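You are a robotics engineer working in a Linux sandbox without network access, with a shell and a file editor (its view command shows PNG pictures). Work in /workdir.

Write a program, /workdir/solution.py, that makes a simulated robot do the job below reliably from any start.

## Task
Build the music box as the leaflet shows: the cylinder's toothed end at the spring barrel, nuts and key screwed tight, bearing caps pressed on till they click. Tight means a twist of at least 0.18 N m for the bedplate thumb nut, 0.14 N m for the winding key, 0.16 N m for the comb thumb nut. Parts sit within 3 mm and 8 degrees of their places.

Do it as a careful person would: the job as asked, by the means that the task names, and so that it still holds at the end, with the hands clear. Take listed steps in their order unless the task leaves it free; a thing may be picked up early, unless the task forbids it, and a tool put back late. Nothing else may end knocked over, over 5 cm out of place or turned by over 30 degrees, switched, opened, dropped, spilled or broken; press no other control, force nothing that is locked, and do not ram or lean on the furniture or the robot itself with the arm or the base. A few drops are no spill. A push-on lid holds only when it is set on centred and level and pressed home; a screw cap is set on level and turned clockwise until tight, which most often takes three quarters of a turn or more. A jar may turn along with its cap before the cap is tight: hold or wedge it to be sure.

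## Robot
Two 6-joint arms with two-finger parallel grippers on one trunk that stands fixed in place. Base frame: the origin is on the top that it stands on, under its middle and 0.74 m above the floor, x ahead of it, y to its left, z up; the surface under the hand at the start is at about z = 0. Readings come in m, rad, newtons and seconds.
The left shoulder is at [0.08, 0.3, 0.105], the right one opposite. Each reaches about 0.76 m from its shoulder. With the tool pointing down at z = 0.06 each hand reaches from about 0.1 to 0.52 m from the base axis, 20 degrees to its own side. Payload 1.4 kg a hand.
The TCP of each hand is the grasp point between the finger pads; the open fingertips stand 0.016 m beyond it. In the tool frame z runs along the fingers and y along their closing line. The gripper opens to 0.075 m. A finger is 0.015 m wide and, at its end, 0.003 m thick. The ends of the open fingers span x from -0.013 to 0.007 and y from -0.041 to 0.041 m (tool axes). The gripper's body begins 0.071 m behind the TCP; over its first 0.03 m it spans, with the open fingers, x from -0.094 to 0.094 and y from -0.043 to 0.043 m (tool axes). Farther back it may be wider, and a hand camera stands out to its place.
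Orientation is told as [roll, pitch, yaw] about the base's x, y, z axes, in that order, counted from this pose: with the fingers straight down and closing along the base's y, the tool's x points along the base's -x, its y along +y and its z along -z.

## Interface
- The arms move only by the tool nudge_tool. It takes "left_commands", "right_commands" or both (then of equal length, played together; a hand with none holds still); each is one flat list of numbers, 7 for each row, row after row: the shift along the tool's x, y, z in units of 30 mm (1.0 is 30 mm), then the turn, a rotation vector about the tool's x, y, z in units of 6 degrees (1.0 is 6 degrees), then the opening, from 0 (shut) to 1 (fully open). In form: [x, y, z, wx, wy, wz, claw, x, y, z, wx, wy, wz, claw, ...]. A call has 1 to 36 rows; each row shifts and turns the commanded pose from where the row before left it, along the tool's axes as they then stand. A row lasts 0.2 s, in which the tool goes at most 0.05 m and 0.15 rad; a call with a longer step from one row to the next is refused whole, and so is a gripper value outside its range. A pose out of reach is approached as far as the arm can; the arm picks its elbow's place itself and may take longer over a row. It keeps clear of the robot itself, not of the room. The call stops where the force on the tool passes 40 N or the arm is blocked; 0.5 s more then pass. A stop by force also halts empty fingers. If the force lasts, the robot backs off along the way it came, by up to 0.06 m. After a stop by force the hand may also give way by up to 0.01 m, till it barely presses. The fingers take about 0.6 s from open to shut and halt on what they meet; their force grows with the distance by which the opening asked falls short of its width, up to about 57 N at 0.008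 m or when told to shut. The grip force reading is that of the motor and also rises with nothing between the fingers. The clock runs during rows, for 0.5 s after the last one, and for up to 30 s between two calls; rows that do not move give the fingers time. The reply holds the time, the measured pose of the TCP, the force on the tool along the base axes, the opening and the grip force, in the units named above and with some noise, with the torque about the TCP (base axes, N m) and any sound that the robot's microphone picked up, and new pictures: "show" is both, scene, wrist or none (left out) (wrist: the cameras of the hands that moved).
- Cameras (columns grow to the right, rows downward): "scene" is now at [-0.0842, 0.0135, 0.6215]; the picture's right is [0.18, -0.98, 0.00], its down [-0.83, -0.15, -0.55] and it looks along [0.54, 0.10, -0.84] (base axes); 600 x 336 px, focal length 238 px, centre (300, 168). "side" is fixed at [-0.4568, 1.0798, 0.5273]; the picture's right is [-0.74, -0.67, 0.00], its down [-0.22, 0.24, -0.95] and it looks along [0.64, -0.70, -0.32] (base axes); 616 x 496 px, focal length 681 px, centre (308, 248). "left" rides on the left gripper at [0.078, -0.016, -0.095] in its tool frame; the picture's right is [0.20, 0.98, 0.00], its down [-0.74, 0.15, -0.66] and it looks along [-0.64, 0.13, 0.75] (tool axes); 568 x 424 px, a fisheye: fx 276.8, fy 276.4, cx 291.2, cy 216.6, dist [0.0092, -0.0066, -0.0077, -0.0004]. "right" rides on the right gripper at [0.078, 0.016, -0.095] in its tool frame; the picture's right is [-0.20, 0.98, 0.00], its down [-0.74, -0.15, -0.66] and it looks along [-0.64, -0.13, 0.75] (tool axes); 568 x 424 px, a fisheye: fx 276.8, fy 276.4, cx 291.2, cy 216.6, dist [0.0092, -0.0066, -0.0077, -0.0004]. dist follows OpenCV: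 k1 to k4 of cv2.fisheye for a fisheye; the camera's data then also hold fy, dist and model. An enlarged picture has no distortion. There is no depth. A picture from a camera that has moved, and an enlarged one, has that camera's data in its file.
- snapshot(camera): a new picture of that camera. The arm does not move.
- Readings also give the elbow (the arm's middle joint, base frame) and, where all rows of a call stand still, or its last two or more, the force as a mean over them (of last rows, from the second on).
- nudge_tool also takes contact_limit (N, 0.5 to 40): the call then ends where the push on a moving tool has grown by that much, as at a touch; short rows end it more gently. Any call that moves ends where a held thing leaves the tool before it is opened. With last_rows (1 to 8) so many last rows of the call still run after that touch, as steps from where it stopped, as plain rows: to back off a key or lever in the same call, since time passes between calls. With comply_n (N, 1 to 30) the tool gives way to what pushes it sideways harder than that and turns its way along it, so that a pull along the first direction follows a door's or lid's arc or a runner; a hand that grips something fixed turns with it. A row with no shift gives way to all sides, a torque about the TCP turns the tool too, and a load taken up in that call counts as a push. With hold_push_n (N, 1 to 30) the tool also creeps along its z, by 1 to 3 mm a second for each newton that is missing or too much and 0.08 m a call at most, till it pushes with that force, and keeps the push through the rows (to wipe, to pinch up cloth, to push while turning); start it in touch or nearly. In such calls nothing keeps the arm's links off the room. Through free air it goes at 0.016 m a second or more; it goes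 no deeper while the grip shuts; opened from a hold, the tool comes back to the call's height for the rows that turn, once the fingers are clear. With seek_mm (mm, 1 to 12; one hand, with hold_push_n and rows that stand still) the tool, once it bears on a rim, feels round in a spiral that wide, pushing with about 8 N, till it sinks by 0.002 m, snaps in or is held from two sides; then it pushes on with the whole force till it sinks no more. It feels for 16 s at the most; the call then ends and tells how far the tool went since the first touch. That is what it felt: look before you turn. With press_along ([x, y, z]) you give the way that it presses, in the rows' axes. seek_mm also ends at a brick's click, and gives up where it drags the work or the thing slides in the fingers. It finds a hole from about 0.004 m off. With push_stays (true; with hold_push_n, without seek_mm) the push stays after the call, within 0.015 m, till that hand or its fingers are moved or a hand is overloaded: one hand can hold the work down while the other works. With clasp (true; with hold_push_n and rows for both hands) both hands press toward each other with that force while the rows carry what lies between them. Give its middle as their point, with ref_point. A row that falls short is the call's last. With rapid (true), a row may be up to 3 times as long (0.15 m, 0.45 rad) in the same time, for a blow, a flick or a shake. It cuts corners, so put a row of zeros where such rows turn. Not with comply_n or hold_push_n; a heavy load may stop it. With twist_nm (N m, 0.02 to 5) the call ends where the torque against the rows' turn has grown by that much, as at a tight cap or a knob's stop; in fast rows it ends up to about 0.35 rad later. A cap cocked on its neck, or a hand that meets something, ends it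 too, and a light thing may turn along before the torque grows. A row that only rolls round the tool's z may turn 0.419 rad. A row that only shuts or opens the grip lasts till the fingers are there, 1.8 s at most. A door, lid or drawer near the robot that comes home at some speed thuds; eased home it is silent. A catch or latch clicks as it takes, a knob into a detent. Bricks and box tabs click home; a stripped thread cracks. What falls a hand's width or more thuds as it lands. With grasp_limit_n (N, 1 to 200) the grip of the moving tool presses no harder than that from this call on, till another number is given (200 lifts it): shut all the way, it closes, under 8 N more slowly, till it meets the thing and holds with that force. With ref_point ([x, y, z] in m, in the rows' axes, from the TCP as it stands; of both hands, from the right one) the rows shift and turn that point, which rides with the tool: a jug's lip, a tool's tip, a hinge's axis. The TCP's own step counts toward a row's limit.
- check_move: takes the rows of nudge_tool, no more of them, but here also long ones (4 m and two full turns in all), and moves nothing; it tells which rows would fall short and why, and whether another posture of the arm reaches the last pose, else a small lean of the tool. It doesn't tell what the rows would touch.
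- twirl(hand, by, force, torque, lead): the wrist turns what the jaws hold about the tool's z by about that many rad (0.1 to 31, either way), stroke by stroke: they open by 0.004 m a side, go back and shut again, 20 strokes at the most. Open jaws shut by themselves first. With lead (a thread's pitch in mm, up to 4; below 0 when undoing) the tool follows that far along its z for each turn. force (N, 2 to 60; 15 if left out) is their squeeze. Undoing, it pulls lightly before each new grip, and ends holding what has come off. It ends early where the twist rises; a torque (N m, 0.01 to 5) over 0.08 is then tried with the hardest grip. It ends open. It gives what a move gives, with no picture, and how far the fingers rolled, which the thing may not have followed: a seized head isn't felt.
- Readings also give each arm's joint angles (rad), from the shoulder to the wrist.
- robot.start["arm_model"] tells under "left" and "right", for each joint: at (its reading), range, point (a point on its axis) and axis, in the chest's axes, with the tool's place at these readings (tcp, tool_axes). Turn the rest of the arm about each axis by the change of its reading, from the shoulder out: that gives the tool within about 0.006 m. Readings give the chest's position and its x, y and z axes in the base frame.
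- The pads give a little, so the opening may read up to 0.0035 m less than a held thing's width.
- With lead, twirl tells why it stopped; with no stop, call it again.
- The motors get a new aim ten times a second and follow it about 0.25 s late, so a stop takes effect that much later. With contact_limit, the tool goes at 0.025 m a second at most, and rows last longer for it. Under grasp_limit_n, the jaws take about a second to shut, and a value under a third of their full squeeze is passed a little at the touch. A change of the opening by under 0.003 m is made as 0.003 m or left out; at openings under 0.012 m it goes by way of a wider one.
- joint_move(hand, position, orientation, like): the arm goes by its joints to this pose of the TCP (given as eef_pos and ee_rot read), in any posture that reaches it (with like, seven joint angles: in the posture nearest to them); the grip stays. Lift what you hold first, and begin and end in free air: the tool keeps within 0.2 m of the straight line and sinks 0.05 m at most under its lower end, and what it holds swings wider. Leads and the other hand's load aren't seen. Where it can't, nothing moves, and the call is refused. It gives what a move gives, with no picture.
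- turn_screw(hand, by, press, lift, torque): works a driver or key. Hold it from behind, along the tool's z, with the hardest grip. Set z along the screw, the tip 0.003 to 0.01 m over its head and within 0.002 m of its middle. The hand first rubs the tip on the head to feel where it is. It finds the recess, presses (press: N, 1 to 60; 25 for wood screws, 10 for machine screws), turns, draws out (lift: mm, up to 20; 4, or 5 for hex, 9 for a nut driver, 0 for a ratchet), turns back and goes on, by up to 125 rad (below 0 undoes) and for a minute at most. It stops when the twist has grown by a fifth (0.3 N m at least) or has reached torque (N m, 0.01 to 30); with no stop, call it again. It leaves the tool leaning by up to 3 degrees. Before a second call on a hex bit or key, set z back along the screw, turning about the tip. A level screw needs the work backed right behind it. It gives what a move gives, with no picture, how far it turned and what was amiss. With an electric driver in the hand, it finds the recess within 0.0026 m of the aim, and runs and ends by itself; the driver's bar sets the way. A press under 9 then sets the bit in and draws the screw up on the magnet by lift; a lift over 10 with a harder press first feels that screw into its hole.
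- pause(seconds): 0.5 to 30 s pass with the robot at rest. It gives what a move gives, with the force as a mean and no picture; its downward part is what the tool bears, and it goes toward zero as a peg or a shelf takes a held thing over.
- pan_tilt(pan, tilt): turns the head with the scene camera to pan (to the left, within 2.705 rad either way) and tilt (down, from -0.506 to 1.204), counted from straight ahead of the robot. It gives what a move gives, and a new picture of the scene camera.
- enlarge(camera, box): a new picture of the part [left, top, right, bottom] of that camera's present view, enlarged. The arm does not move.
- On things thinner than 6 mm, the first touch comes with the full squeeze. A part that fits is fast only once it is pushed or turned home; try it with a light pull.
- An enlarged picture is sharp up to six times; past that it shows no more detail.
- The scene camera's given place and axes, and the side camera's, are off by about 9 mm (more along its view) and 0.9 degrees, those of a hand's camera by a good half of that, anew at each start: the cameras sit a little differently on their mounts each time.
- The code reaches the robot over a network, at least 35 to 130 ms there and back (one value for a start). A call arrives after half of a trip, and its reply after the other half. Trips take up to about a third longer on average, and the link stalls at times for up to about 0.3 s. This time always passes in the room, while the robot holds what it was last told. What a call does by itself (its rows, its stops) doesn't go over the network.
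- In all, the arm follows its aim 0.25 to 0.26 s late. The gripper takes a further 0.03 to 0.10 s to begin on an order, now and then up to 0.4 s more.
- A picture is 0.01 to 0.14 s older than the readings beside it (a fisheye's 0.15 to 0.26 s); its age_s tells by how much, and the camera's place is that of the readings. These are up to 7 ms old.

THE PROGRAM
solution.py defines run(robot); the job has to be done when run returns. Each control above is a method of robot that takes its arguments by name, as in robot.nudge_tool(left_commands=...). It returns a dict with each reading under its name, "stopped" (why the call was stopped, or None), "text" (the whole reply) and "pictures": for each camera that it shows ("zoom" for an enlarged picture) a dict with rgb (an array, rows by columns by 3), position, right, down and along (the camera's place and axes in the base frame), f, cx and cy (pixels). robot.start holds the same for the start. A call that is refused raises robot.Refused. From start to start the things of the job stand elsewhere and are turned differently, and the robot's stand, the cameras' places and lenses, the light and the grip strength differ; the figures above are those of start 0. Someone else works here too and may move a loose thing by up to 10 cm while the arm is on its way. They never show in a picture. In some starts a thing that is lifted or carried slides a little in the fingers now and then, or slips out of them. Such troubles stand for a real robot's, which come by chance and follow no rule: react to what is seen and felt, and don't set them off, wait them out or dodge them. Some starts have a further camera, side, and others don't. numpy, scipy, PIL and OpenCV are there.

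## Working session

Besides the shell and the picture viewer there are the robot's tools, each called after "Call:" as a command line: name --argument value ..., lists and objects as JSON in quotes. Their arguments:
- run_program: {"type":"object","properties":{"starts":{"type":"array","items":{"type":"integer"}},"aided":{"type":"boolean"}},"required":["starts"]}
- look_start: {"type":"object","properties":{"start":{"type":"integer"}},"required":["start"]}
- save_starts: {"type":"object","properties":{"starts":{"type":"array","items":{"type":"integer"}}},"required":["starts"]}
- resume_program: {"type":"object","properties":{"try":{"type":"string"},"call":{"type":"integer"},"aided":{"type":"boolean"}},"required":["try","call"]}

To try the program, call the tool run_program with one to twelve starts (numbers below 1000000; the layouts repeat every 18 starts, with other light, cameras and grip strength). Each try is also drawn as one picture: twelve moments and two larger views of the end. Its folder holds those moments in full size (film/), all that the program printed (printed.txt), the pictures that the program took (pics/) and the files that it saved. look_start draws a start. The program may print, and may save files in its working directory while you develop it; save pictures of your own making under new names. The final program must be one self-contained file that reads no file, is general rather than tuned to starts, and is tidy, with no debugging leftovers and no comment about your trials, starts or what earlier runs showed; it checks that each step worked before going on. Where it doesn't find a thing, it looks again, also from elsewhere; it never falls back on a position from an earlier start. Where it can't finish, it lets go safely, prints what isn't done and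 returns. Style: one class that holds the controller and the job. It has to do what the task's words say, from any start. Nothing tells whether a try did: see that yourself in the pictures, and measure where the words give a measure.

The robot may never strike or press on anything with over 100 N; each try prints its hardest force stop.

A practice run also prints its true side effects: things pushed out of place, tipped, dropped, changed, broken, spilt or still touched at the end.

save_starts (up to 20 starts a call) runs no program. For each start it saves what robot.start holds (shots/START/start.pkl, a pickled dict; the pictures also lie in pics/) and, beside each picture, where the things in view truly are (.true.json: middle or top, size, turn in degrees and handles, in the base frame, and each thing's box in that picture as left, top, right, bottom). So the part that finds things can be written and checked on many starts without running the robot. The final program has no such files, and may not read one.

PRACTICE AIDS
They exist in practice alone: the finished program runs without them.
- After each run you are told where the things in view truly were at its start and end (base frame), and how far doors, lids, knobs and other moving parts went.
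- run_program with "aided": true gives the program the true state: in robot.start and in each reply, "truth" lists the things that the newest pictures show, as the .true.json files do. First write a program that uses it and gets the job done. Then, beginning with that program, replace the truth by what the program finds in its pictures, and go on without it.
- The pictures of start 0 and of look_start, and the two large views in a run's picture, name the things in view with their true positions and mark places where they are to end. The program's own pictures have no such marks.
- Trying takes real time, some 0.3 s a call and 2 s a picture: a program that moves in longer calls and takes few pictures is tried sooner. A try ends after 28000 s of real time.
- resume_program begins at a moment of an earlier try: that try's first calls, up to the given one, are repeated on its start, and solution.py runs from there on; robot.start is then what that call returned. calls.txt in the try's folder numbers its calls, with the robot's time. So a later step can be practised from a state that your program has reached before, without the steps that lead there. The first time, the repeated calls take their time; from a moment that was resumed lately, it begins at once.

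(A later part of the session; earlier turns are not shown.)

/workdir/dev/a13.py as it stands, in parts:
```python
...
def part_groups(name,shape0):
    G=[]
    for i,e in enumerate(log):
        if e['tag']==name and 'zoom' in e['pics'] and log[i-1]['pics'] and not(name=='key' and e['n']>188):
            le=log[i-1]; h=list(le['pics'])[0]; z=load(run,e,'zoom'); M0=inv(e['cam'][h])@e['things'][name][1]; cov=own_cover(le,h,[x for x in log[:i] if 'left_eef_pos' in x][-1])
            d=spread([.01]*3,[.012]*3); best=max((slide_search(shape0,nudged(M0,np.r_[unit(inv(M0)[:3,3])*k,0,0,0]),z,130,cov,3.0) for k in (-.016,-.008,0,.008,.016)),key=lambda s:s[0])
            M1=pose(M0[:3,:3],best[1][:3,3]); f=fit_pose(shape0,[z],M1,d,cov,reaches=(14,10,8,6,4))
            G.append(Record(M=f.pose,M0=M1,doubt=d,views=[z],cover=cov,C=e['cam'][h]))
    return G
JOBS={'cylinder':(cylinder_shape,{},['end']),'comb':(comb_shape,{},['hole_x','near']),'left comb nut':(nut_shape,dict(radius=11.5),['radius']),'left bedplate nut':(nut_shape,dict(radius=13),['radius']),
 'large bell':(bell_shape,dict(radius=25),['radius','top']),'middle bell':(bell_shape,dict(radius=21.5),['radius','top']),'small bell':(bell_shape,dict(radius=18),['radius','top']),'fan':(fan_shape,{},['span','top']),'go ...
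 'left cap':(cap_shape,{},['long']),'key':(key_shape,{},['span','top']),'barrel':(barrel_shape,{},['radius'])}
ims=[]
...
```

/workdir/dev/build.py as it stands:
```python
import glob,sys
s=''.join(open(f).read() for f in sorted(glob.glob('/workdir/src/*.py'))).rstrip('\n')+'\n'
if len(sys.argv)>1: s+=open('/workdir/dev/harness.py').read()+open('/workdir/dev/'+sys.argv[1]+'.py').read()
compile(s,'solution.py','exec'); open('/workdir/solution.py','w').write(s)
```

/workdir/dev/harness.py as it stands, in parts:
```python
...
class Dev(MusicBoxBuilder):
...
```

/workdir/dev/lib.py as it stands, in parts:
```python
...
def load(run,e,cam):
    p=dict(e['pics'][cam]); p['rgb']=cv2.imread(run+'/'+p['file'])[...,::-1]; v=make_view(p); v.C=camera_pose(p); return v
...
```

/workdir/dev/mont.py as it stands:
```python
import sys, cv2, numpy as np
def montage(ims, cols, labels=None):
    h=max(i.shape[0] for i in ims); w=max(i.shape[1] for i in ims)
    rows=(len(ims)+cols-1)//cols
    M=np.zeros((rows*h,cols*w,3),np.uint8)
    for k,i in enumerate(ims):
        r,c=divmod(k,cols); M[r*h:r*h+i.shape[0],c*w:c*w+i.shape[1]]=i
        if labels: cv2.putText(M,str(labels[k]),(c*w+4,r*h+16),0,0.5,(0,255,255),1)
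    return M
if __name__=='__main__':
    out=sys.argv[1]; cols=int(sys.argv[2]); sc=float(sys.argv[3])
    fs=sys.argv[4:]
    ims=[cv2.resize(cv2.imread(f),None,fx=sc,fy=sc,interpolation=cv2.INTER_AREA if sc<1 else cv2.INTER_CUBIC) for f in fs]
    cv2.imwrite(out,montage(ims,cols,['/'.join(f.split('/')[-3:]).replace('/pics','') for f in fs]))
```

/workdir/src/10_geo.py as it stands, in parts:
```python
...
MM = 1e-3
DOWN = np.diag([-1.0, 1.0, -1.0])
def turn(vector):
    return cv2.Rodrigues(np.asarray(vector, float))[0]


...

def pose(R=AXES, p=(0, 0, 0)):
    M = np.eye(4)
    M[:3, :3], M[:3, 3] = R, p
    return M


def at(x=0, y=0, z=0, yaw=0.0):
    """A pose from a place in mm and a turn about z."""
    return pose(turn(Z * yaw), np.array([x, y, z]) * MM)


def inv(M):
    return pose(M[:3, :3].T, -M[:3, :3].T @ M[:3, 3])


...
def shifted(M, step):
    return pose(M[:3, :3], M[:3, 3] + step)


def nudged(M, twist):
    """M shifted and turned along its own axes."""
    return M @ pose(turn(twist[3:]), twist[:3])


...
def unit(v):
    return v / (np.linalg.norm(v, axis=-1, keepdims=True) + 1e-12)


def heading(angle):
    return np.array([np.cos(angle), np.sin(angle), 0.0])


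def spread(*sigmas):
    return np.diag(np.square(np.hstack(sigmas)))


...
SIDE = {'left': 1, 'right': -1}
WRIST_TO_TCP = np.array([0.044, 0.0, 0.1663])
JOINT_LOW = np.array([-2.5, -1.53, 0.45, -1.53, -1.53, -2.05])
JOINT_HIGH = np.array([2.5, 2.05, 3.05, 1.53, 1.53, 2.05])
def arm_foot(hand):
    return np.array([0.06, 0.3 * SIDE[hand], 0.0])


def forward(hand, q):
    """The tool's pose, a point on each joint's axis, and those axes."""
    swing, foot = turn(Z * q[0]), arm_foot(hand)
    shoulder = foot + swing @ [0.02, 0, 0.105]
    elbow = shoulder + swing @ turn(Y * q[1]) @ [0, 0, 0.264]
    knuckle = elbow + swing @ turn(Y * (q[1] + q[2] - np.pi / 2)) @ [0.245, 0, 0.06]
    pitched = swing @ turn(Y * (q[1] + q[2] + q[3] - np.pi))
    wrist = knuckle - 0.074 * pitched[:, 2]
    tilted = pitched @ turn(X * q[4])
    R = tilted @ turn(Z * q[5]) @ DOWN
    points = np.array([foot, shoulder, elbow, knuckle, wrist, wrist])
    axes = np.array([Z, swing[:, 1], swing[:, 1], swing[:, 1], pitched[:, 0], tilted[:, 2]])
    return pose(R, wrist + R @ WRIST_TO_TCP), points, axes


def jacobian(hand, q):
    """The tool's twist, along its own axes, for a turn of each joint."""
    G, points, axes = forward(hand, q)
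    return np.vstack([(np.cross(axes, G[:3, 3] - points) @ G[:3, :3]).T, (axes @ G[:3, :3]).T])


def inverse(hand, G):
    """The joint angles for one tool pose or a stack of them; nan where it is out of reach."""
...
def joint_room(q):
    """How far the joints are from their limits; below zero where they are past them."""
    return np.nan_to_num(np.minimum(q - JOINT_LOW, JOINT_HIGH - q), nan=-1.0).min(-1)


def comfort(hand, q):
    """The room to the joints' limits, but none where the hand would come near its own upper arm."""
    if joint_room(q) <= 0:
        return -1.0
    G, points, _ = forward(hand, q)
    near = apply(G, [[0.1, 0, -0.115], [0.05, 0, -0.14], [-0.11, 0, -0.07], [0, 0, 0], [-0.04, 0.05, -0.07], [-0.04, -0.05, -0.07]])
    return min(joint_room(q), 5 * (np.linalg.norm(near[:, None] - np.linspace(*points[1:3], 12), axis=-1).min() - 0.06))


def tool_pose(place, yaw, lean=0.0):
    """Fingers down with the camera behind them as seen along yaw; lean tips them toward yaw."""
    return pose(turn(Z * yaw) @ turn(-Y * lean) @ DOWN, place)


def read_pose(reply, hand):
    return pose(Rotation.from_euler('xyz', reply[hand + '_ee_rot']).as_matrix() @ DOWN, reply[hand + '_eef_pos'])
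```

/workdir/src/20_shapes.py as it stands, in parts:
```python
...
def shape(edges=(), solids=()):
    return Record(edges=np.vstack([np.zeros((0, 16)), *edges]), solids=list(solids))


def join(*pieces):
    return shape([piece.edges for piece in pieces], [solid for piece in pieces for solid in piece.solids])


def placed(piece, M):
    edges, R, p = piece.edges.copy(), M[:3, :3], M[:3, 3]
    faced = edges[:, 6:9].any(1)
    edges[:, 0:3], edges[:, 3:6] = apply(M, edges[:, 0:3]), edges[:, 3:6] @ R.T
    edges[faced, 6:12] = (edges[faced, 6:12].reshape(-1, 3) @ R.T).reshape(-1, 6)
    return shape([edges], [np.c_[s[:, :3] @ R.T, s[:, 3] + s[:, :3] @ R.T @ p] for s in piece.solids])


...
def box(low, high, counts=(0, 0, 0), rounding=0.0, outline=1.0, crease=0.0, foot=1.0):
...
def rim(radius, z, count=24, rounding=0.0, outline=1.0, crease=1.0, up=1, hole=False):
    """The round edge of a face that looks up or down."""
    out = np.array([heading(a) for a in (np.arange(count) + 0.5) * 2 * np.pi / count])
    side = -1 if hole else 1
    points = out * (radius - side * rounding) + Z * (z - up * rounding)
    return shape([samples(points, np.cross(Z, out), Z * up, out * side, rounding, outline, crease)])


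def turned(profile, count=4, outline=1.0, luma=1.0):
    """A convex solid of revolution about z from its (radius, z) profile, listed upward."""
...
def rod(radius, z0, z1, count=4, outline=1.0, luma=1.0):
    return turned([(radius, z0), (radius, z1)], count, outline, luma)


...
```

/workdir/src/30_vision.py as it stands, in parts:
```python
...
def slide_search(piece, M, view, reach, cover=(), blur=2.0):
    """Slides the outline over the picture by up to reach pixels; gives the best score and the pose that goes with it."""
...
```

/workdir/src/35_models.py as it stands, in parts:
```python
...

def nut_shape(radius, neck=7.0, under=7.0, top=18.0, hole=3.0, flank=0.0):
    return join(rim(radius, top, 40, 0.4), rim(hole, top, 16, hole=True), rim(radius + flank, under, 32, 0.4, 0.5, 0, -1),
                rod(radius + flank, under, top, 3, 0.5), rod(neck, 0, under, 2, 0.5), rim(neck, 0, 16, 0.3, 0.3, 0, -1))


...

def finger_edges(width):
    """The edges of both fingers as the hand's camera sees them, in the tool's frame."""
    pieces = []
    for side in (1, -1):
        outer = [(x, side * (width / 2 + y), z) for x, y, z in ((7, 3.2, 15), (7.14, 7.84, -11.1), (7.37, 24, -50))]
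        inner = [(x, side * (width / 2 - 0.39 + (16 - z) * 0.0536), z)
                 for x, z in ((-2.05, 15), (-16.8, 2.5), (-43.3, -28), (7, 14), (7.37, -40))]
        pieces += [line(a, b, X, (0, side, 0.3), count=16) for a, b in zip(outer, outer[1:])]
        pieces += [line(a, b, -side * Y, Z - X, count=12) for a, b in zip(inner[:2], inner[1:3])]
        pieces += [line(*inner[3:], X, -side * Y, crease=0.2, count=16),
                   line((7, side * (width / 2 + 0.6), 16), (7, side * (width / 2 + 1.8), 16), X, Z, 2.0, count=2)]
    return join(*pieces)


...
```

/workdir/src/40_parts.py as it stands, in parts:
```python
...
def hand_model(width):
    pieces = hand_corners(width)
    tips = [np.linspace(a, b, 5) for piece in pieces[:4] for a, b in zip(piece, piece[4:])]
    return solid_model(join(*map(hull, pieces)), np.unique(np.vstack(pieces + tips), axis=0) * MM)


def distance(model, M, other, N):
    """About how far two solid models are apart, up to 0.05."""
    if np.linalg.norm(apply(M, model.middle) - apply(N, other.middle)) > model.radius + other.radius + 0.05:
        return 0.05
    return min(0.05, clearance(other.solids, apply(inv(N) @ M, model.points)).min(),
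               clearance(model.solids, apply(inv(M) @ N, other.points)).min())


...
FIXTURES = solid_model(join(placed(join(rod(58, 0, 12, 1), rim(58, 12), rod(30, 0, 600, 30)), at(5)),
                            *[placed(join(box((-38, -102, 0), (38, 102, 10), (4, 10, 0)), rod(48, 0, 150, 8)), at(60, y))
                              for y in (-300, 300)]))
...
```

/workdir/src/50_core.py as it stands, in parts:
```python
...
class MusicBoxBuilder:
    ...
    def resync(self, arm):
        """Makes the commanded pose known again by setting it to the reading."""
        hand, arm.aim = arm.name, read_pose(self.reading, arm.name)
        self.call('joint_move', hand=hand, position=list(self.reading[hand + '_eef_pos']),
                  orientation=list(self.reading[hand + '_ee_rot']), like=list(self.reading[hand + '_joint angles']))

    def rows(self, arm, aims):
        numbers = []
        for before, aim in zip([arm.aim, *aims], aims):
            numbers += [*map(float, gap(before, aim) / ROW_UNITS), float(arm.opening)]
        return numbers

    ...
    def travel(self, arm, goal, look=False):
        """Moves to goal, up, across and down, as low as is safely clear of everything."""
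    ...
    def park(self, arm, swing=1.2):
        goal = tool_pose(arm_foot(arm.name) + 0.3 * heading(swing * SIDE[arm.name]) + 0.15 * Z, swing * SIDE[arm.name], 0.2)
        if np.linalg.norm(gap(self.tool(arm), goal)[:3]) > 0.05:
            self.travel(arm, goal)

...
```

View /workdir/dev/m1.png

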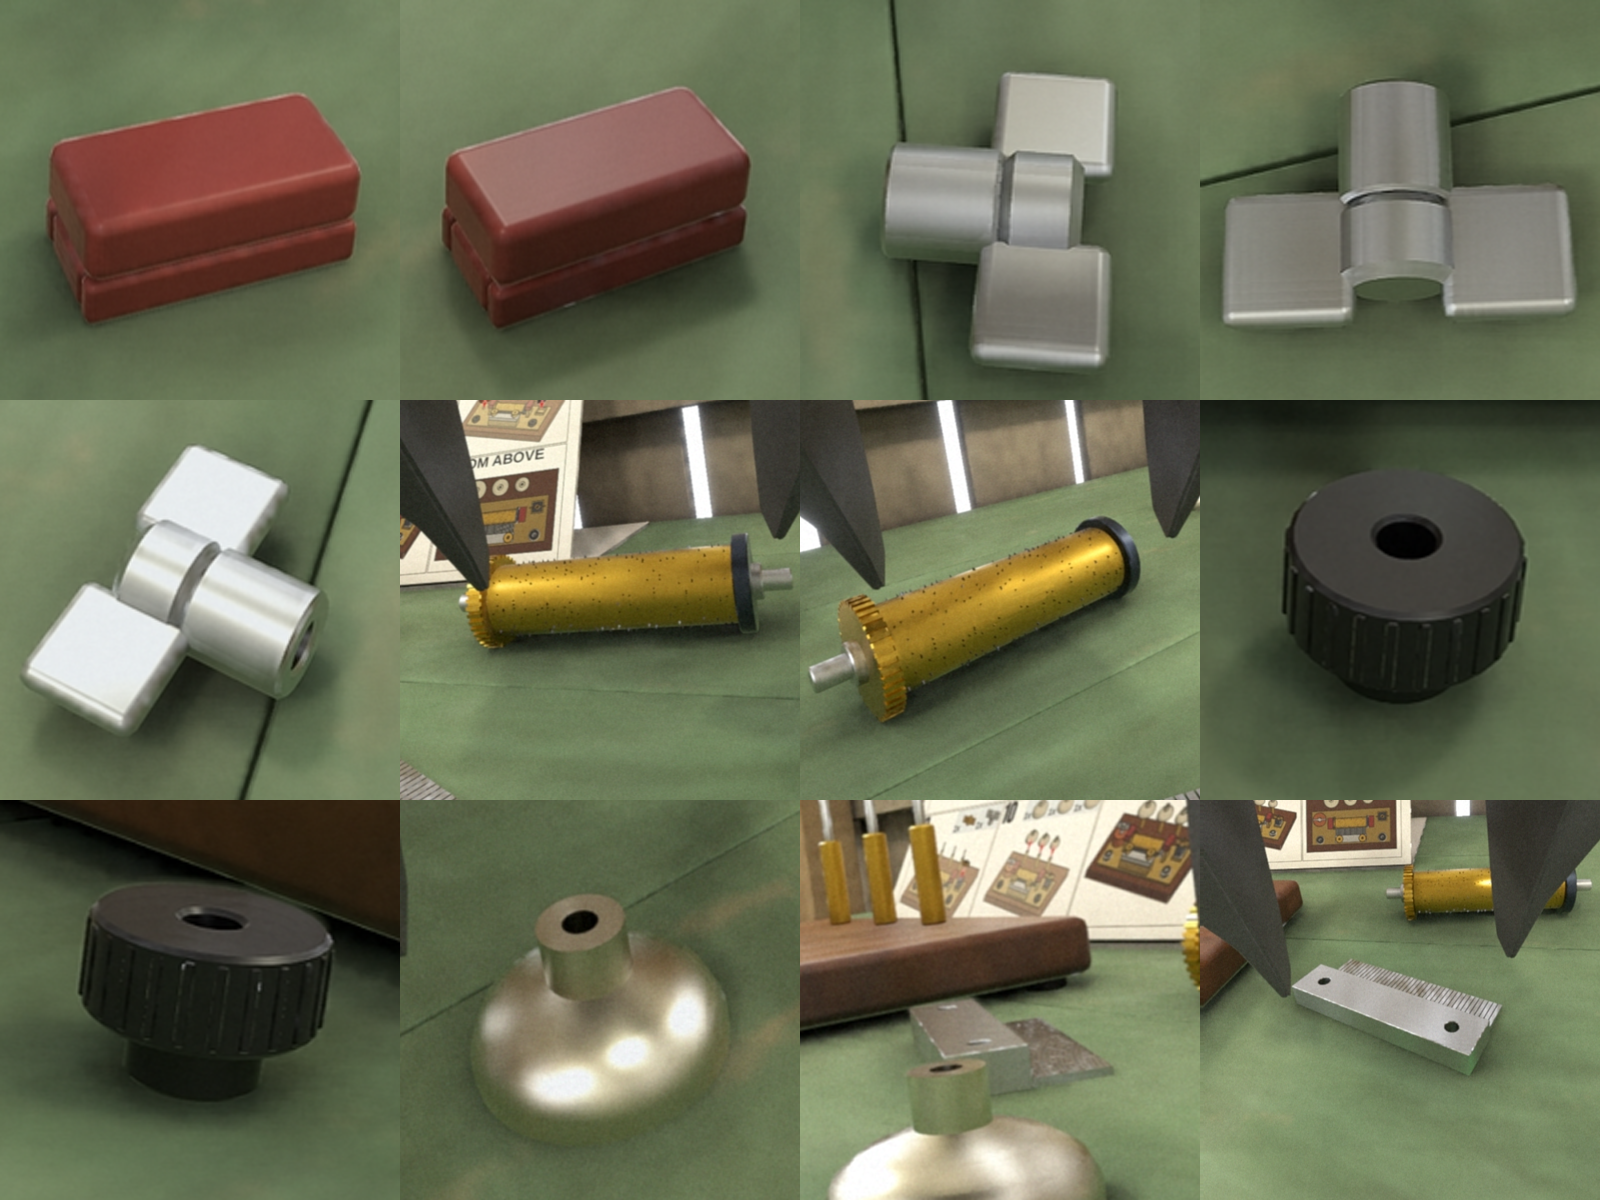

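```bash
cd /workdir && python3 - <<'E'
s=open('src/35_models.py').read()
a=s.index('def nut_shape'); b=s.index('def finger_edges')
new='''def nut_shape(radius, neck=7.0, under=8.0, top=18.0, hole=3.3, flank=0.0, bevel=0.6):
    return join(rim(radius, top, 40, bevel), rim(hole, top, 16, hole=True), rim(radius + flank, under, 32, 0.4, 0.5, 0, -1),
                rod(radius + flank, under, top, 3, 0.5), rod(neck, 0, under, 2, 0.5), rim(neck, 0, 16, 0.3, 0.3, 0, -1))


def cylinder_shape(drum=16.0, gear_r=18.4, gear_in=-50.0, gear_out=-55.5, disc_r=18.2, disc_in=50.0, disc_out=55.5,
                   axle_r=4.0, end=70.5):
    wheels = [join(rod(r, z0, z1, 1, 0.5), rim(r, z1, 24, 0.4, weight, weight), rim(r, z0, 24, 0.4, weight, weight, -1))
              for r, z0, z1, weight in ((gear_r, gear_out, gear_in, 0.4), (disc_r, disc_in, disc_out, 1.0))]
    axles = [rod(axle_r, -end, gear_out, 4), rod(axle_r, disc_out, end, 4),
             rim(axle_r, end, 12, 0.5, crease=0), rim(axle_r, -end, 12, 0.5, crease=0, up=-1)]
    return placed(join(rod(drum, gear_in, disc_in, 30), *wheels, *axles), pose(turn(Y * np.pi / 2)))


def cap_shape(thick=8.4, long=17.4, top=15.0, waist=6.0, edge=1.6, inset=0.0):
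    return join(box((-thick, -long, waist), (thick, long, top), (8, 16, 3), edge, foot=0.5),
                box((inset - thick, inset - long, 0), (thick - inset, long - inset, waist + 2), (8, 16, 2), 0.6, 0.7))


def comb_shape(long=50.0, near=-11.0, far=11.0, top=12.0, hole_x=37.0, hole=3.1, teeth_x=48.5, tips=33.0, teeth_top=2.0):
    return join(box((-long, near, 0), (long, far, top), (30, 8, 2), 0.4, crease=0.7, foot=0.15),
                box((-teeth_x, far, 0), (teeth_x, tips, teeth_top), (16, 5, 0), 0, 0.3, 0, 0),
                *[placed(rim(hole, top, 16, hole=True), at(hole_x * side)) for side in (-1, 1)])


def governor_shape(half=11.0, top=30.0, pin=2.0, pin_top=47.0):
    return join(box((-half, -half, 0), (half, half, top), (10, 10, 10), 0.5, crease=0.5, foot=0.5),
                rod(pin, top, pin_top - 1, 6), rim(pin, pin_top, 6, 1.0, crease=0))


def barrel_shape(radius=22.0, top=24.0, hole=4.1, bevel=0.8):
    return join(rod(radius, bevel, top - bevel, 5), rim(radius, top - bevel, 48, crease=0.3),
                rim(radius, bevel, 36, 0, 0.3, 0, -1), rim(hole, top, 20, hole=True))


def fan_shape(hub=6.6, top=14.0, hole=2.4, span=20.0, thick=1.2, tall=6.6, level=7.3):
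    blade = box((hub - 1, -thick, level - tall), (span, thick, level + tall), (8, 0, 5))
    return join(rod(hub, 0, top, 4), rim(hub, top, 24, 0.4, crease=0.3), rim(hub, 0, 16, 0.4, 0.5, 0, -1),
                rim(hole, top, 14, hole=True), blade, placed(blade, at(yaw=np.pi)))


def key_shape(hub=7.0, neck_top=24.0, hole=3.3, root=6.0, span=21.0, thick=2.5, under=13.0, top=28.0, edge=1.2):
    wing = box((root, -thick, under), (span, thick, top), (8, 0, 7), edge)
    return join(rod(hub, 0, neck_top, 8), rim(hub, 0, 20, 1.0, crease=0.3, up=-1), rim(hole, 0, 14, up=-1, hole=True),
                rim(hub, neck_top, 16, 1.2, 0.7, 0), wing, placed(wing, at(yaw=np.pi)))


def bell_shape(radius, lip=2.0, dome=14.0, knob=7.0, top=26.0, hole=2.9):
    profile = [(radius * np.cos(a), lip + dome * np.sin(a)) for a in np.linspace(0, 1.25, 9)]
    return join(turned(profile, 2, 0.5), rim(radius, 0, 48, 0.5, 0.7, 0, -1), rod(knob, dome, top, 3, 0.3),
                rim(knob, top, 28, 0.3), rim(hole, top, 18, hole=True))


'''
open('src/35_models.py','w').write(s[:a]+new+s[b:])
s=open('dev/a13.py').read()
s=s.replace("d=spread([.01]*3,[.012]*3); best=max((slide_search(shape0,nudged(M0,np.r_[unit(inv(M0)[:3,3])*k,0,0,0]),z,130,cov,3.0) for k in (-.016,-.008,0,.008,.016)),key=lambda s:s[0])",
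"d=spread([.01]*3,[.015]*3); best=max((slide_search(shape0,nudged(M0,np.r_[unit(inv(M0)[:3,3])*k,0,0,0]),z,110,cov,3.0) for k in (-.016,-.012,-.008,-.004,0,.004,.008,.012,.016)),key=lambda s:s[0])")
s=s.replace("'left cap':(cap_shape,{},['long'])","'left cap':(cap_shape,{},['top'])").replace("(barrel_shape,{},['radius'])","(barrel_shape,{},['radius','top'])").replace("not(name=='key' and e['n']>188)","not(name=='key' and e['n']>186)").replace("(cylinder_shape,{},['end'])","(cylinder_shape,{},['drum'])")
open('dev/a13.py','w').write(s)
E
python3 dev/a13.py
```

```text
cylinder 3 mad 0.28 gear_r=21.04(0.29) gear_in=-55.87(0.47) gear_out=-56.06(0.47) disc_r=19.81(0.20) disc_in=49.65(0.36) disc_out=56.14(0.36) axle_r=4.27(0.21) end=71.32(0.34)
   share [0.76 0.76 0.74] z [5.44 6.01 5.92]
comb 6 mad 0.20 long=50.09(0.13) far=10.99(0.13) top=11.37(0.32) hole=3.09(0.05) teeth_x=48.54(0.71) tips=32.87(0.46) teeth_top=1.64(0.48)
   share [0.92 0.97 0.9  0.95 0.32 0.36] z [-6.79 -6.27 -7.35 -8.27 18.51 28.12]
left comb nut 6 mad 0.41 neck=6.41(0.25) under=8.25(0.17) hole=2.73(0.05) flank=0.20(0.12) bevel=-0.02(0.23)
   share [0.77 0.88 0.89 0.33 0.79 0.57] z [-8.64 -8.42 -8.62 17.97 -7.54 -7.48]
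left bedplate nut 6 mad 0.28 neck=6.84(0.21) under=7.99(0.14) hole=3.73(0.06) flank=0.00(0.09) bevel=1.68(0.19)
   share [0.88 0.84 0.76 0.86 0.72 0.76] z [-0.73 -0.43 -1.63 -2.18 -1.41 -1.83]
large bell 6 mad 0.33 lip=2.23(0.50) dome=13.73(0.79) knob=7.06(0.04) hole=2.80(0.04)
   share [0.95 0.91 0.92 0.85 0.6  0.88] z [-6.65 -5.93 -5.88 -6.94 -9.34 -6.1 ]
middle bell 6 mad 0.36 lip=2.94(0.51) dome=12.68(0.87) knob=7.98(0.06) hole=3.14(0.05)
   share [0.74 0.77 0.21 0.59 0.71 0.82] z [-20.23 -21.69 -15.9   -7.22 -16.01 -12.92]
small bell 6 mad 0.22 lip=2.35(0.54) dome=13.93(0.84) knob=7.12(0.05) hole=2.79(0.04)
   share [0.9  0.97 0.95 0.42 0.81 0.64] z [-3.81 -4.43 -5.11 21.68 -4.59 -6.89]
fan 6 mad 0.34 hub=6.64(0.07) hole=2.39(0.06) thick=1.16(0.09) tall=6.66(0.10) level=7.37(0.09)
   share [0.86 0.84 0.91 0.6  0.71 0.69] z [-6.24 -8.58 -6.11 -6.12 -6.38 -5.1 ]
governor 4 mad 0.42 top=29.71(0.19) pin=2.05(0.05)
   share [0.73 0.85 0.9  0.79] z [-7.12 -7.29 -7.04 -7.25]
left cap 3 mad 0.10 thick=8.43(0.32) long=17.50(0.57) waist=11.69(0.65) edge=2.48(0.67) inset=0.04(0.09)
   share [0.95 1.   0.92] z [-4.02 -1.37 -3.25]
key 3 mad 0.21 hub=7.18(0.08) neck_top=22.50(0.17) hole=0.01(0.27) root=6.31(0.12) thick=0.95(1.26) under=11.76(0.16) edge=3.10(1.58)
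   share [0.86 0.72 0.68] z [-0.27 -1.6  -0.57]
barrel 6 mad 0.32 hole=4.04(0.05) bevel=0.13(0.06)
   share [0.95 0.85 0.89 0.79 0.73 0.82] z [-0.93 -0.5  -1.11 -2.32 -0.22  0.62]
```

```bash
cd /workdir && cat > dev/a15.py <<'E'
from lib import *
log=pickle.load(open('runs/012_start13/log.pkl','rb'))
for i,e in enumerate(log):
    if 'out of reach' in e['text']:
        print(e['n'],e['tag'],e['rows']); print(e['text'][:900])
        p=[x for x in log[:i] if 'left_eef_pos' in x][-1]
        for h in SIDE: print(h,inverse(h,read_pose(p,h)),inverse(h,read_pose(e,h)),comfort(h,inverse(h,read_pose(e,h))))
E
python3 dev/a15.py; sed -n '103,108p;170,174p' runs/012_start13/calls.txt | cut -c1-200; python3 - <<'E'
import pickle
s=pickle.load(open('/workdir/shots/13/start.pkl','rb'))
print([ (j['range']) for j in s['arm_model']['left']['joints']] if 'joints' in s['arm_model']['left'] else s['arm_model']['left'].keys())
E
```

```text
121 governor 30
clock: 241.8
left_eef_pos: [0.0035, 0.5924, 0.1509]
left_ee_rot: [0.005, -0.214, 1.743]
left_wrist_force: [-0.7, 1.2, 0.9]
left_torque: [-0.01, 0.01, 0.03]
left_grip_width: 0.075
left_finger_force: 0.1
left_joint angles: [-1.758, 0.07, 0.0, 1.635, 1.222, 1.573, -0.014]
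left_elbow: [0.0529, 0.338, 0.368]
right_eef_pos: [0.1727, -0.3116, 0.094]
right_ee_rot: [0.194, -0.164, 1.345]
right_wrist_force: [-0.4, -1.9, 1.8]
right_torque: [0.05, 0.04, 0.04]
right_grip_width: 0.075
right_finger_force: 0.1
right_joint angles: [-0.017, -0.442, 0.0, 2.286, 1.456, 1.374, -1.395]
right_elbow: [-0.0329, -0.2981, 0.344]
right hand out of reach, approached as far as the arm can: row 6 (row 6: the arm would meet the robot's body; short by 0.007 m and 0.14 rad)
right joints allow a turn about the tool's z of: [3.142, 0.0]
chest position: [0.0001, -0.0, 0.105]
chest axes: [[1.0, 0.0, 0.0], [0.0, 1.0, 0.0], [0
left [ 1.76  0.07  1.63  1.22  0.   -0.02] [ 1.76  0.07  1.63  1.22  0.   -0.02] 0.307215794632667
right [-0.15 -0.44  2.32  1.42  0.33  1.9 ] [-0.02 -0.44  2.29  1.46  0.2   1.39] 0.07408785539520157
188 key 25
clock: 380.4
left_eef_pos: [0.2341, 0.2998, 0.0455]
left_ee_rot: [-0.021, -0.75, -0.668]
left_wrist_force: [-0.6, 0.5, 2.9]
left_torque: [0.05, 0.08, 0.06]
left_grip_width: 0.075
left_finger_force: 0.0
left_joint angles: [-0.438, -0.707, 0.0, 2.676, 0.799, 0.904, -0.984]
left_elbow: [-0.0768, 0.236, 0.3059]
left hand out of reach, approached as far as the arm can: row 22 (row 22: the arm would meet the robot's body; short by 0.003 m and 0.0 rad)
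right_eef_pos: [0.1616, -0.5853, 0.1563]
right_ee_rot: [-0.024, -0.176, -1.213]
right_wrist_force: [-0.3, 1.3, -0.5]
right_torque: [0.06, -0.02, 0.04]
right_grip_width: 0.075
right_finger_force: 0.0
right_joint angles: [-1.215, 0.129, 0.0, 1.548, 1.288, 1.595, -0.002]
right_elbow: [0.0792, -0.3501, 0.367]
left joints allow a turn about the tool's z of: [1.047, 0.0]
chest position: [0.0001, -0.0, 0.105]
chest axes: [[1.0, 0.0, 0.0], [0.0, 1.0, 0.0
left [-0.89 -0.35  2.47  1.05  0.73  1.75] [ 0.44 -0.71  2.68  0.8  -0.67 -0.98] 0.16625749168027934
right [-1.22  0.13  1.55  1.29 -0.02  0.  ] [-1.22  0.13  1.55  1.29 -0.02  0.  ] 0.24120833736001468
103 205.7 s nudge_tool
104 205.7 s enlarge
105 210.1 s nudge_tool
106 210.2 s enlarge
107 215.3 s nudge_tool
108 215.3 s enlarge
170 340.2 s nudge_tool
171 340.3 s enlarge
172 343.2 s nudge_tool
173 343.3 s enlarge
174 345.9 s nudge_tool
dict_keys(['at', 'range', 'point', 'axis', 'slides', 'tcp', 'tool_axes'])
```

```bash
cd /workdir && cat > dev/x_reach.py <<'E'
def run(robot):
    s = Dev(robot); rnd=np.random.default_rng(1); out=[]
    for arm in s.arms.values(): s.resync(arm)
    arm=s.arms['left']; s.park(s.arms['right'],1.2)
    s.travel(arm,tool_pose(arm_foot('left')+[0.25,0,0.12],0,0))
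    while len(out)<700:
        r=rnd.uniform(0.07,0.28); a=rnd.uniform(-1.6,1.6); z=rnd.choice([0.02,0.02,0.06,0.11])
        G=tool_pose(arm_foot('left')+r*heading(a)+Z*z,rnd.uniform(-np.pi,np.pi),rnd.uniform(-0.7,0.9)); q=inverse('left',G)
        if joint_room(q)<0.02: continue
        c=comfort('left',q)
        if c>0.35 and rnd.random()<0.8: continue
        t=robot.check_move(left_commands=s.rows(arm,[G])); out.append((G,q,c,t['text'],{k:v for k,v in t.items() if k not in('text','pictures')}))
    pickle.dump(out,open('reach.pkl','wb'))
E
python3 dev/build.py x_reach
```

```text
(no output)
```

Call:
run_program --starts '[13]'

```text
start 13: the program ran to its end; ended at 40 s after 704 calls; force stops 0; side effects: none; picture: runs/013_start13/film.png
truly, at the start (base frame, m): bedplate middle [0.47, 0.385, 0.026], turned -90.0 degrees; spring barrel middle [0.325, 0.488, 0.012], turned -151.0 degrees; pinned cylinder middle [0.495, -0.203, 0.018], turned -83.0 degrees; steel comb middle [0.388, -0.162, 0.006], turned -110.0 degrees; governor middle [0.208, -0.264, 0.024], turned 76.0 degrees; governor fan middle [0.156, 0.028, 0.007], turned -105.0 degrees; large bell middle [0.313, -0.282, 0.013], turned -112.0 degrees; middle bell middle [0.593, -0.409, 0.013], turned -107.0 degrees; small bell middle [0.228, 0.009, 0.013], turned 158.0 degrees; bedplate thumb nut middle [0.358, 0.271, 0.009], turned 93.0 degrees; bedplate thumb nut middle [0.291, 0.421, 0.009], turned -2.0 degrees; winding key middle [0.269, 0.277, 0.007], turned -102.0 degrees; bearing cap middle [0.216, 0.346, 0.008], turned -38.0 degrees; bearing cap middle [0.171, 0.442, 0.008], turned -92.0 degrees; comb thumb nut middle [0.411, -0.312, 0.009], turned 144.0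 degrees; comb thumb nut middle [0.409, -0.422, 0.009], turned 104.0 degrees
truly, at the end (base frame, m): bedplate middle [0.47, 0.385, 0.026], turned -90.0 degrees; spring barrel middle [0.325, 0.488, 0.012], turned -151.0 degrees; pinned cylinder middle [0.495, -0.203, 0.018], turned -83.0 degrees; steel comb middle [0.388, -0.162, 0.006], turned -110.0 degrees; governor middle [0.208, -0.264, 0.024], turned 76.0 degrees; governor fan middle [0.156, 0.028, 0.007], turned -105.0 degrees; large bell middle [0.313, -0.282, 0.013], turned -112.0 degrees; middle bell middle [0.593, -0.409, 0.013], turned -107.0 degrees; small bell middle [0.228, 0.009, 0.013], turned 158.0 degrees; bedplate thumb nut middle [0.358, 0.271, 0.009], turned 93.0 degrees; bedplate thumb nut middle [0.291, 0.421, 0.009], turned -2.0 degrees; winding key middle [0.269, 0.277, 0.007], turned -102.0 degrees; bearing cap middle [0.216, 0.346, 0.008], turned -38.0 degrees; bearing cap middle [0.171, 0.442, 0.008], turned -92.0 degrees; comb thumb nut middle [0.411, -0.312, 0.009], turned 144.0 degrees; comb thumb nut middle [0.409, -0.422, 0.009], turned 104.0 degrees
```

```bash
cd /workdir && cat > dev/a16.py <<'E'
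from lib import *; import re, collections
from scipy.optimize import differential_evolution
D=pickle.load(open('runs/013_start13/reach.pkl','rb'))
print(collections.Counter(re.sub(r'[-\d.]+','#',d[3])[:150] for d in D).most_common(6)); print(D[0][4])
bad=np.array(['short' in d[3] and 'by' in d[3] for d in D]); c=np.array([d[2] for d in D]); print(bad.sum())
for lo,hi in ((-1,0),(0,.05),(.05,.1),(.1,.15),(.15,.2),(.2,.3),(.3,1)): m=(c>=lo)&(c<hi); print(lo,hi,m.sum(),bad[m].sum())
E
python3 dev/a16.py
```

```text
[('every row is in reach', 424), ("left hand would fall short: row # (row #: the arm would meet the robot's body; short by # m and # rad; no clear posture reaches the last pose from her", 259), ("left hand would fall short: row # (row #: the arm would meet the robot's body; short by # m and # rad; another posture of the arm reaches the last pos", 12), ('left hand would fall short: row # (row #: joint # at its end (# is at the shoulder); short by # m and # rad; another posture of the arm reaches the la', 5)]
{'stopped': None, 'every row is in reach': ''}
276
-1 0 152 144
0 0.05 82 45
0.05 0.1 94 38
0.1 0.15 79 19
0.15 0.2 82 17
0.2 0.3 117 9
0.3 1 94 4
```

```bash
cd /workdir && cat > dev/a16.py <<'E'
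from lib import *; import re
from scipy.optimize import least_squares
D=[d for d in pickle.load(open('runs/013_start13/reach.pkl','rb')) if 'at its end' not in d[3]]
bad=np.array(['short' in d[3] for d in D]); G=np.array([d[0] for d in D]); q=np.array([d[1] for d in D]); P=np.array([forward('left',x)[1] for x in q])
def seg(p,a,b):
    t=np.clip(((p-a)*(b-a)).sum(-1)/((b-a)**2).sum(-1),0,1); return np.linalg.norm(p-a-t[...,None]*(b-a),axis=-1)
H=np.array([[.09,.016,-.12],[-.09,0,-.08],[0,0,0],[-.044,0,-.166],[-.04,.05,-.07],[-.04,-.05,-.07],[0,0,-.08]])
def cl(x):
    h=H+x[:21].reshape(7,3); p=np.einsum('nij,kj->nki',G[:,:3,:3],h)+G[:,None,:3,3]
    return np.minimum(seg(p,P[:,None,1],P[:,None,2])-x[28],seg(p,P[:,None,0],P[:,None,0]+Z*.1)-x[29])-x[21:28]
x0=np.r_[np.zeros(21),np.zeros(7),.06,.06]
def res(x):
    c=cl(x).min(1); m=np.where(bad,c,-c)/0.003; return np.r_[np.sqrt(np.log1p(np.exp(np.clip(m,-30,3)))),(x-x0)/0.02]
x=least_squares(res,x0).x; c=cl(x).min(1); print((H+x[:21].reshape(7,3))*1e3,x[21:]*1e3,np.bincount(cl(x).argmin(1)[bad],minlength=7))
for lo,hi in ((-1,-.005),(-.005,0),(0,.005),(.005,.01),(.01,.02),(.02,.04),(.04,1)): m=(c>=lo)&(c<hi); print(lo,hi,m.sum(),bad[m].sum())
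for i in np.flatnonzero(bad&(c>0.008)): print(q[i],'%.3f'%c[i],G[i,:3,3],D[i][3][70:140])
E
python3 dev/a16.py
```

```text
[[  60.99  -13.9  -123.5 ]
 [ -90.1    -0.4   -80.05]
 [  -6.85    8.7    -5.76]
 [ -44.      0.   -166.  ]
 [ -52.58   35.72  -75.15]
 [ -22.87  -28.35  -65.08]
 [   1.96    5.61  -80.9 ]] [ 9.18  0.42  1.63  0.   12.9  18.24  6.   76.59 91.78] [109   3  17   0  58  68  16]
-1 -0.005 217 212
-0.005 0 34 19
0 0.005 29 11
0.005 0.01 23 3
0.01 0.02 51 14
0.02 0.04 89 5
0.04 1 252 7
[ 1.56 -0.18  2.42  1.25 -0.3   0.67] 0.018 [0.14 0.39 0.06] 's body; short by 0.016 m and 0.175 rad; no clear posture reaches the 
[-1.41 -0.28  2.56  0.3  -0.13 -0.21] 0.041 [0.09 0.04 0.02] 's body; short by 0.146 m and 0.698 rad; no clear posture reaches the 
[-1.72 -0.49  2.59  0.36  0.44  0.48] 0.057 [0.07 0.04 0.06] 's body; short by 0.012 m and 0.052 rad; no clear posture reaches the 
[ 1.19 -0.39  2.61  0.85  0.2  -1.89] 0.039 [0.06 0.5  0.02] 's body; short by 0.028 m and 0.07 rad; no clear posture reaches the l
[ 1.54 -0.02  2.43  1.09 -0.15  0.37] 0.011 [0.1  0.4  0.02] 's body; short by 0.056 m and 0.436 rad; no clear posture reaches the 
[ 1.38 -0.35  2.36  1.04 -0.06 -0.53] 0.014 [0.08 0.46 0.06] 's body; short by 0.081 m and 0.244 rad; another posture of the arm re
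[-1.32 -0.33  2.56  0.95  0.13 -1.28] 0.016 [0.16 0.18 0.02] 's body; short by 0.012 m and 0.14 rad; no clear posture reaches the l
[-1.39 -0.52  2.45  1.16  0.08  1.  ] 0.024 [0.06 0.17 0.06] 's body; short by 0.047 m and 0.07 rad; no clear posture reaches the l
[-1.47 -0.09  2.36  0.93 -0.    0.04] 0.012 [0.07 0.13 0.02] 's body; short by 0.131 m and 0.593 rad; another posture of the arm re
[ 1.71 -0.06  2.29  1.29 -0.12  0.28] 0.015 [0.08 0.41 0.06] 's body; short by 0.072 m and 0.559 rad; no clear posture reaches the 
[-1.75 -0.49  2.8   0.74  0.5  -1.76] 0.019 [0.15 0.14 0.02] 's body; short by 0.09 m and 1.012 rad; no clear posture reaches the l
[ 0.78 -0.71  2.79  0.79  0.74  1.16] 0.020 [0.1  0.45 0.02] 's body; short by 0.042 m and 0.314 rad; no clear posture reaches the 
[-1.65  0.1   2.43  1.03  0.44 -0.76] 0.030 [0.15 0.17 0.02] 's body; short by 0.014 m and 0.157 rad; no clear posture reaches the 
[-1.59  0.71  1.6   1.43  0.34 -0.46] 0.080 [0.13 0.04 0.02] 's body; short by 0.041 m and 0.262 rad; no clear posture reaches the 
[-1.51  0.04  2.45  1.07  0.32 -0.62] 0.014 [0.14 0.2  0.02] 's body; short by 0.024 m and 0.244 rad; no clear posture reaches the 
[ 1.98 -0.18  2.51  1.04 -0.15  0.58] 0.017 [0.06 0.41 0.02] 's body; short by 0.098 m and 0.873 rad; no clear posture reaches the 
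[-1.48 -0.2   2.65  0.81  0.54 -1.33] 0.024 [0.19 0.18 0.02] 's body; short by 0.017 m and 0.244 rad; no clear posture reaches the 
[ 1.07 -0.24  2.34  1.18  0.11 -0.64] 0.020 [0.08 0.43 0.06] 's body; short by 0.01 m and 0.017 rad; no clear posture reaches the l
[-1.11 -0.33  2.6   0.92  0.26 -1.37] 0.017 [0.2  0.21 0.02] 's body; short by 0.008 m and 0.105 rad; no clear posture reaches the 
[-1.92  0.11  2.1   1.21  0.27 -0.76] 0.072 [0.07 0.1  0.06] 's body; short by 0.048 m and 0.401 rad; no clear posture reaches the 
[-1.72  0.69  1.61  1.41  0.29 -0.42] 0.078 [0.09 0.04 0.02] 's body; short by 0.081 m and 0.506 rad; no clear posture reaches the 
[-1.69  0.34  1.83  1.29  0.27 -0.68] 0.091 [0.1  0.05 0.06] 's body; short by 0.05 m and 0.367 rad; no clear posture reaches the l
[-1.63  0.58  1.64  1.3   0.13 -0.31] 0.086 [0.08 0.03 0.02] 's body; short by 0.059 m and 0.314 rad; no clear posture reaches the 
[ 1.47 -0.44  2.43  0.78 -0.18 -0.42] 0.012 [0.09 0.5  0.06] 's body; short by 0.115 m and 0.419 rad; another posture of the arm re
[ 0.7  -0.54  2.67  0.73 -0.57 -1.08] 0.017 [0.23 0.37 0.02] 's body; short by 0.006 m and 0.035 rad; no clear posture reaches the 
[-1.46 -0.32  2.49  0.91 -0.3  -1.4 ] 0.038 [0.07 0.12 0.02] 's body; short by 0.055 m and 0.506 rad; another posture of the arm re
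```

```bash
cd /workdir && python3 - <<'E'
s=open('src/10_geo.py').read()
s=s.replace('''def pose(R=AXES, p=(0, 0, 0)):
    M = np.eye(4)
    M[:3, :3], M[:3, 3] = R, p
    return M
''','''def spin(axis, angle):
    """Turns about one of the three axes, for an angle or an array of them."""
    R, i, j = np.zeros(np.shape(angle) + (3, 3)), (axis + 1) % 3, (axis + 2) % 3
    R[..., axis, axis], R[..., j, i], R[..., i, j] = 1, np.sin(angle), -np.sin(angle)
    R[..., i, i] = R[..., j, j] = np.cos(angle)
    return R


def pose(R=AXES, p=(0, 0, 0)):
    M = np.zeros((np.shape(R)[:-2] or np.shape(p)[:-1]) + (4, 4))
    M[..., :3, :3], M[..., :3, 3], M[..., 3, 3] = R, p, 1
    return M
''')
s=s.replace("return pose(M[:3, :3], M[:3, 3] + step)","return pose(M[..., :3, :3], M[..., :3, 3] + step)")
a=s.index('def forward'); b=s.index('def jacobian')
s=s[:a]+'''def forward(hand, q):
    """The tool's pose, a point on each joint's axis, and those axes; for one set of angles or a stack of them."""
    q = np.moveaxis(q, -1, 0)
    swing = spin(2, q[0])
    foot = arm_foot(hand) + 0 * swing[..., 0]
    shoulder = foot + swing @ [0.02, 0, 0.105]
    elbow = shoulder + swing @ spin(1, q[1]) @ [0, 0, 0.264]
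    knuckle = elbow + swing @ spin(1, q[1] + q[2] - np.pi / 2) @ [0.245, 0, 0.06]
    pitched = swing @ spin(1, q[1] + q[2] + q[3] - np.pi)
    wrist = knuckle - 0.074 * pitched[..., 2]
    tilted = pitched @ spin(0, q[4])
    R = tilted @ spin(2, q[5]) @ DOWN
    axes = [swing[..., 2], swing[..., 1], swing[..., 1], swing[..., 1], pitched[..., 0], tilted[..., 2]]
    return pose(R, wrist + R @ WRIST_TO_TCP), np.stack([foot, shoulder, elbow, knuckle, wrist, wrist], -2), np.stack(axes, -2)


'''+s[b:]
a=s.index('def comfort'); b=s.index('def tool_pose')
s=s[:a]+'''def comfort(hand, q):
    """The room to the joints' limits, but less where the hand comes near its own upper arm or the column under it."""
    G, points, _ = forward(hand, np.nan_to_num(q))
    corners = HAND_BULK @ np.swapaxes(G[..., :3, :3], -1, -2) + G[..., None, :3, 3]
    room = joint_room(q)
    for start, way, radius in ((1, points[..., 2, :] - points[..., 1, :], 0.085), (0, 0.1 * Z, 0.1)):
        away, way = corners - points[..., start, None, :], way[..., None, :]
        along = np.clip((away * way).sum(-1) / (way * way).sum(-1), 0, 1)
        room = np.minimum(room, 6 * (np.linalg.norm(away - way * along[..., None], axis=-1).min(-1) - radius))
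    return room


'''+s[b:]
s=s.replace("JOINT_LOW =","HAND_BULK = np.array([[62, 0, -124], [-80, 0, -80], [0, 0, -10], [-52, 38, -72], [-52, -38, -72], [-15, 35, -65],\n                      [-15, -35, -65]]) * MM\nJOINT_LOW =")
open('src/10_geo.py','w').write(s)
E
cat > dev/a16.py <<'E'
from lib import *; import time
D=[d for d in pickle.load(open('runs/013_start13/reach.pkl','rb')) if 'at its end' not in d[3]]
bad=np.array(['short' in d[3] for d in D]); G=np.array([d[0] for d in D]); q=np.array([d[1] for d in D])
c=comfort('left',q); d=np.array([distance(hand_model(75),g,FIXTURES,np.eye(4)) for g in G]); ok=d>0.012
for lo,hi in ((-1,-.05),(-.05,0),(0,.03),(.03,.06),(.06,.1),(.1,.2),(.2,1)): m=(c>=lo)&(c<hi)&ok; print(lo,hi,m.sum(),bad[m].sum())
print(np.abs(forward('left',q)[0]-G).max(), comfort('left',q[0]))
t=time.time(); [forward('left',x) for x in q]; print((time.time()-t)/len(q))
for i in np.flatnonzero(bad&(c>0.04)&ok): print(q[i],'%.3f %.3f'%(c[i],d[i]),G[i,:3,3],D[i][3][70:120])
E
python3 dev/a16.py
```

```text
-1 -0.05 4 3
-0.05 0 14 6
0 0.03 11 2
0.03 0.06 29 5
0.06 0.1 36 1
0.1 0.2 112 6
0.2 1 184 0
6.947330165199462e-16 0.09345233669977748
4.3432661097684354e-05
[ 1.19 -0.39  2.61  0.85  0.2  -1.89] 0.146 0.025 [0.06 0.5  0.02] 's body; short by 0.028 m and 0.07 rad; no clear p
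[ 2.14 -0.58  2.72  0.88 -0.76 -1.4 ] 0.051 0.013 [0.06 0.46 0.02] 's body; short by 0.203 m and 0.663 rad; no clear 
[ 1.38 -0.35  2.36  1.04 -0.06 -0.53] 0.150 0.019 [0.08 0.46 0.06] 's body; short by 0.081 m and 0.244 rad; another p
[-1.32 -0.33  2.56  0.95  0.13 -1.28] 0.112 0.014 [0.16 0.18 0.02] 's body; short by 0.012 m and 0.14 rad; no clear p
[-1.31 -0.11  2.34  1.28  0.16 -0.41] 0.058 0.025 [0.13 0.21 0.06] 's body; short by 0.022 m and 0.175 rad; no clear 
[ 0.78 -0.71  2.79  0.79  0.74  1.16] 0.044 0.014 [0.1  0.45 0.02] 's body; short by 0.042 m and 0.314 rad; no clear 
[ 1.07 -0.24  2.34  1.18  0.11 -0.64] 0.153 0.033 [0.08 0.43 0.06] 's body; short by 0.01 m and 0.017 rad; no clear p
[-1.11 -0.33  2.6   0.92  0.26 -1.37] 0.097 0.026 [0.2  0.21 0.02] 's body; short by 0.008 m and 0.105 rad; no clear 
[ 1.47 -0.44  2.43  0.78 -0.18 -0.42] 0.127 0.013 [0.09 0.5  0.06] 's body; short by 0.115 m and 0.419 rad; another p
[ 0.7  -0.54  2.67  0.73 -0.57 -1.08] 0.188 0.033 [0.23 0.37 0.02] 's body; short by 0.006 m and 0.035 rad; no clear 
```

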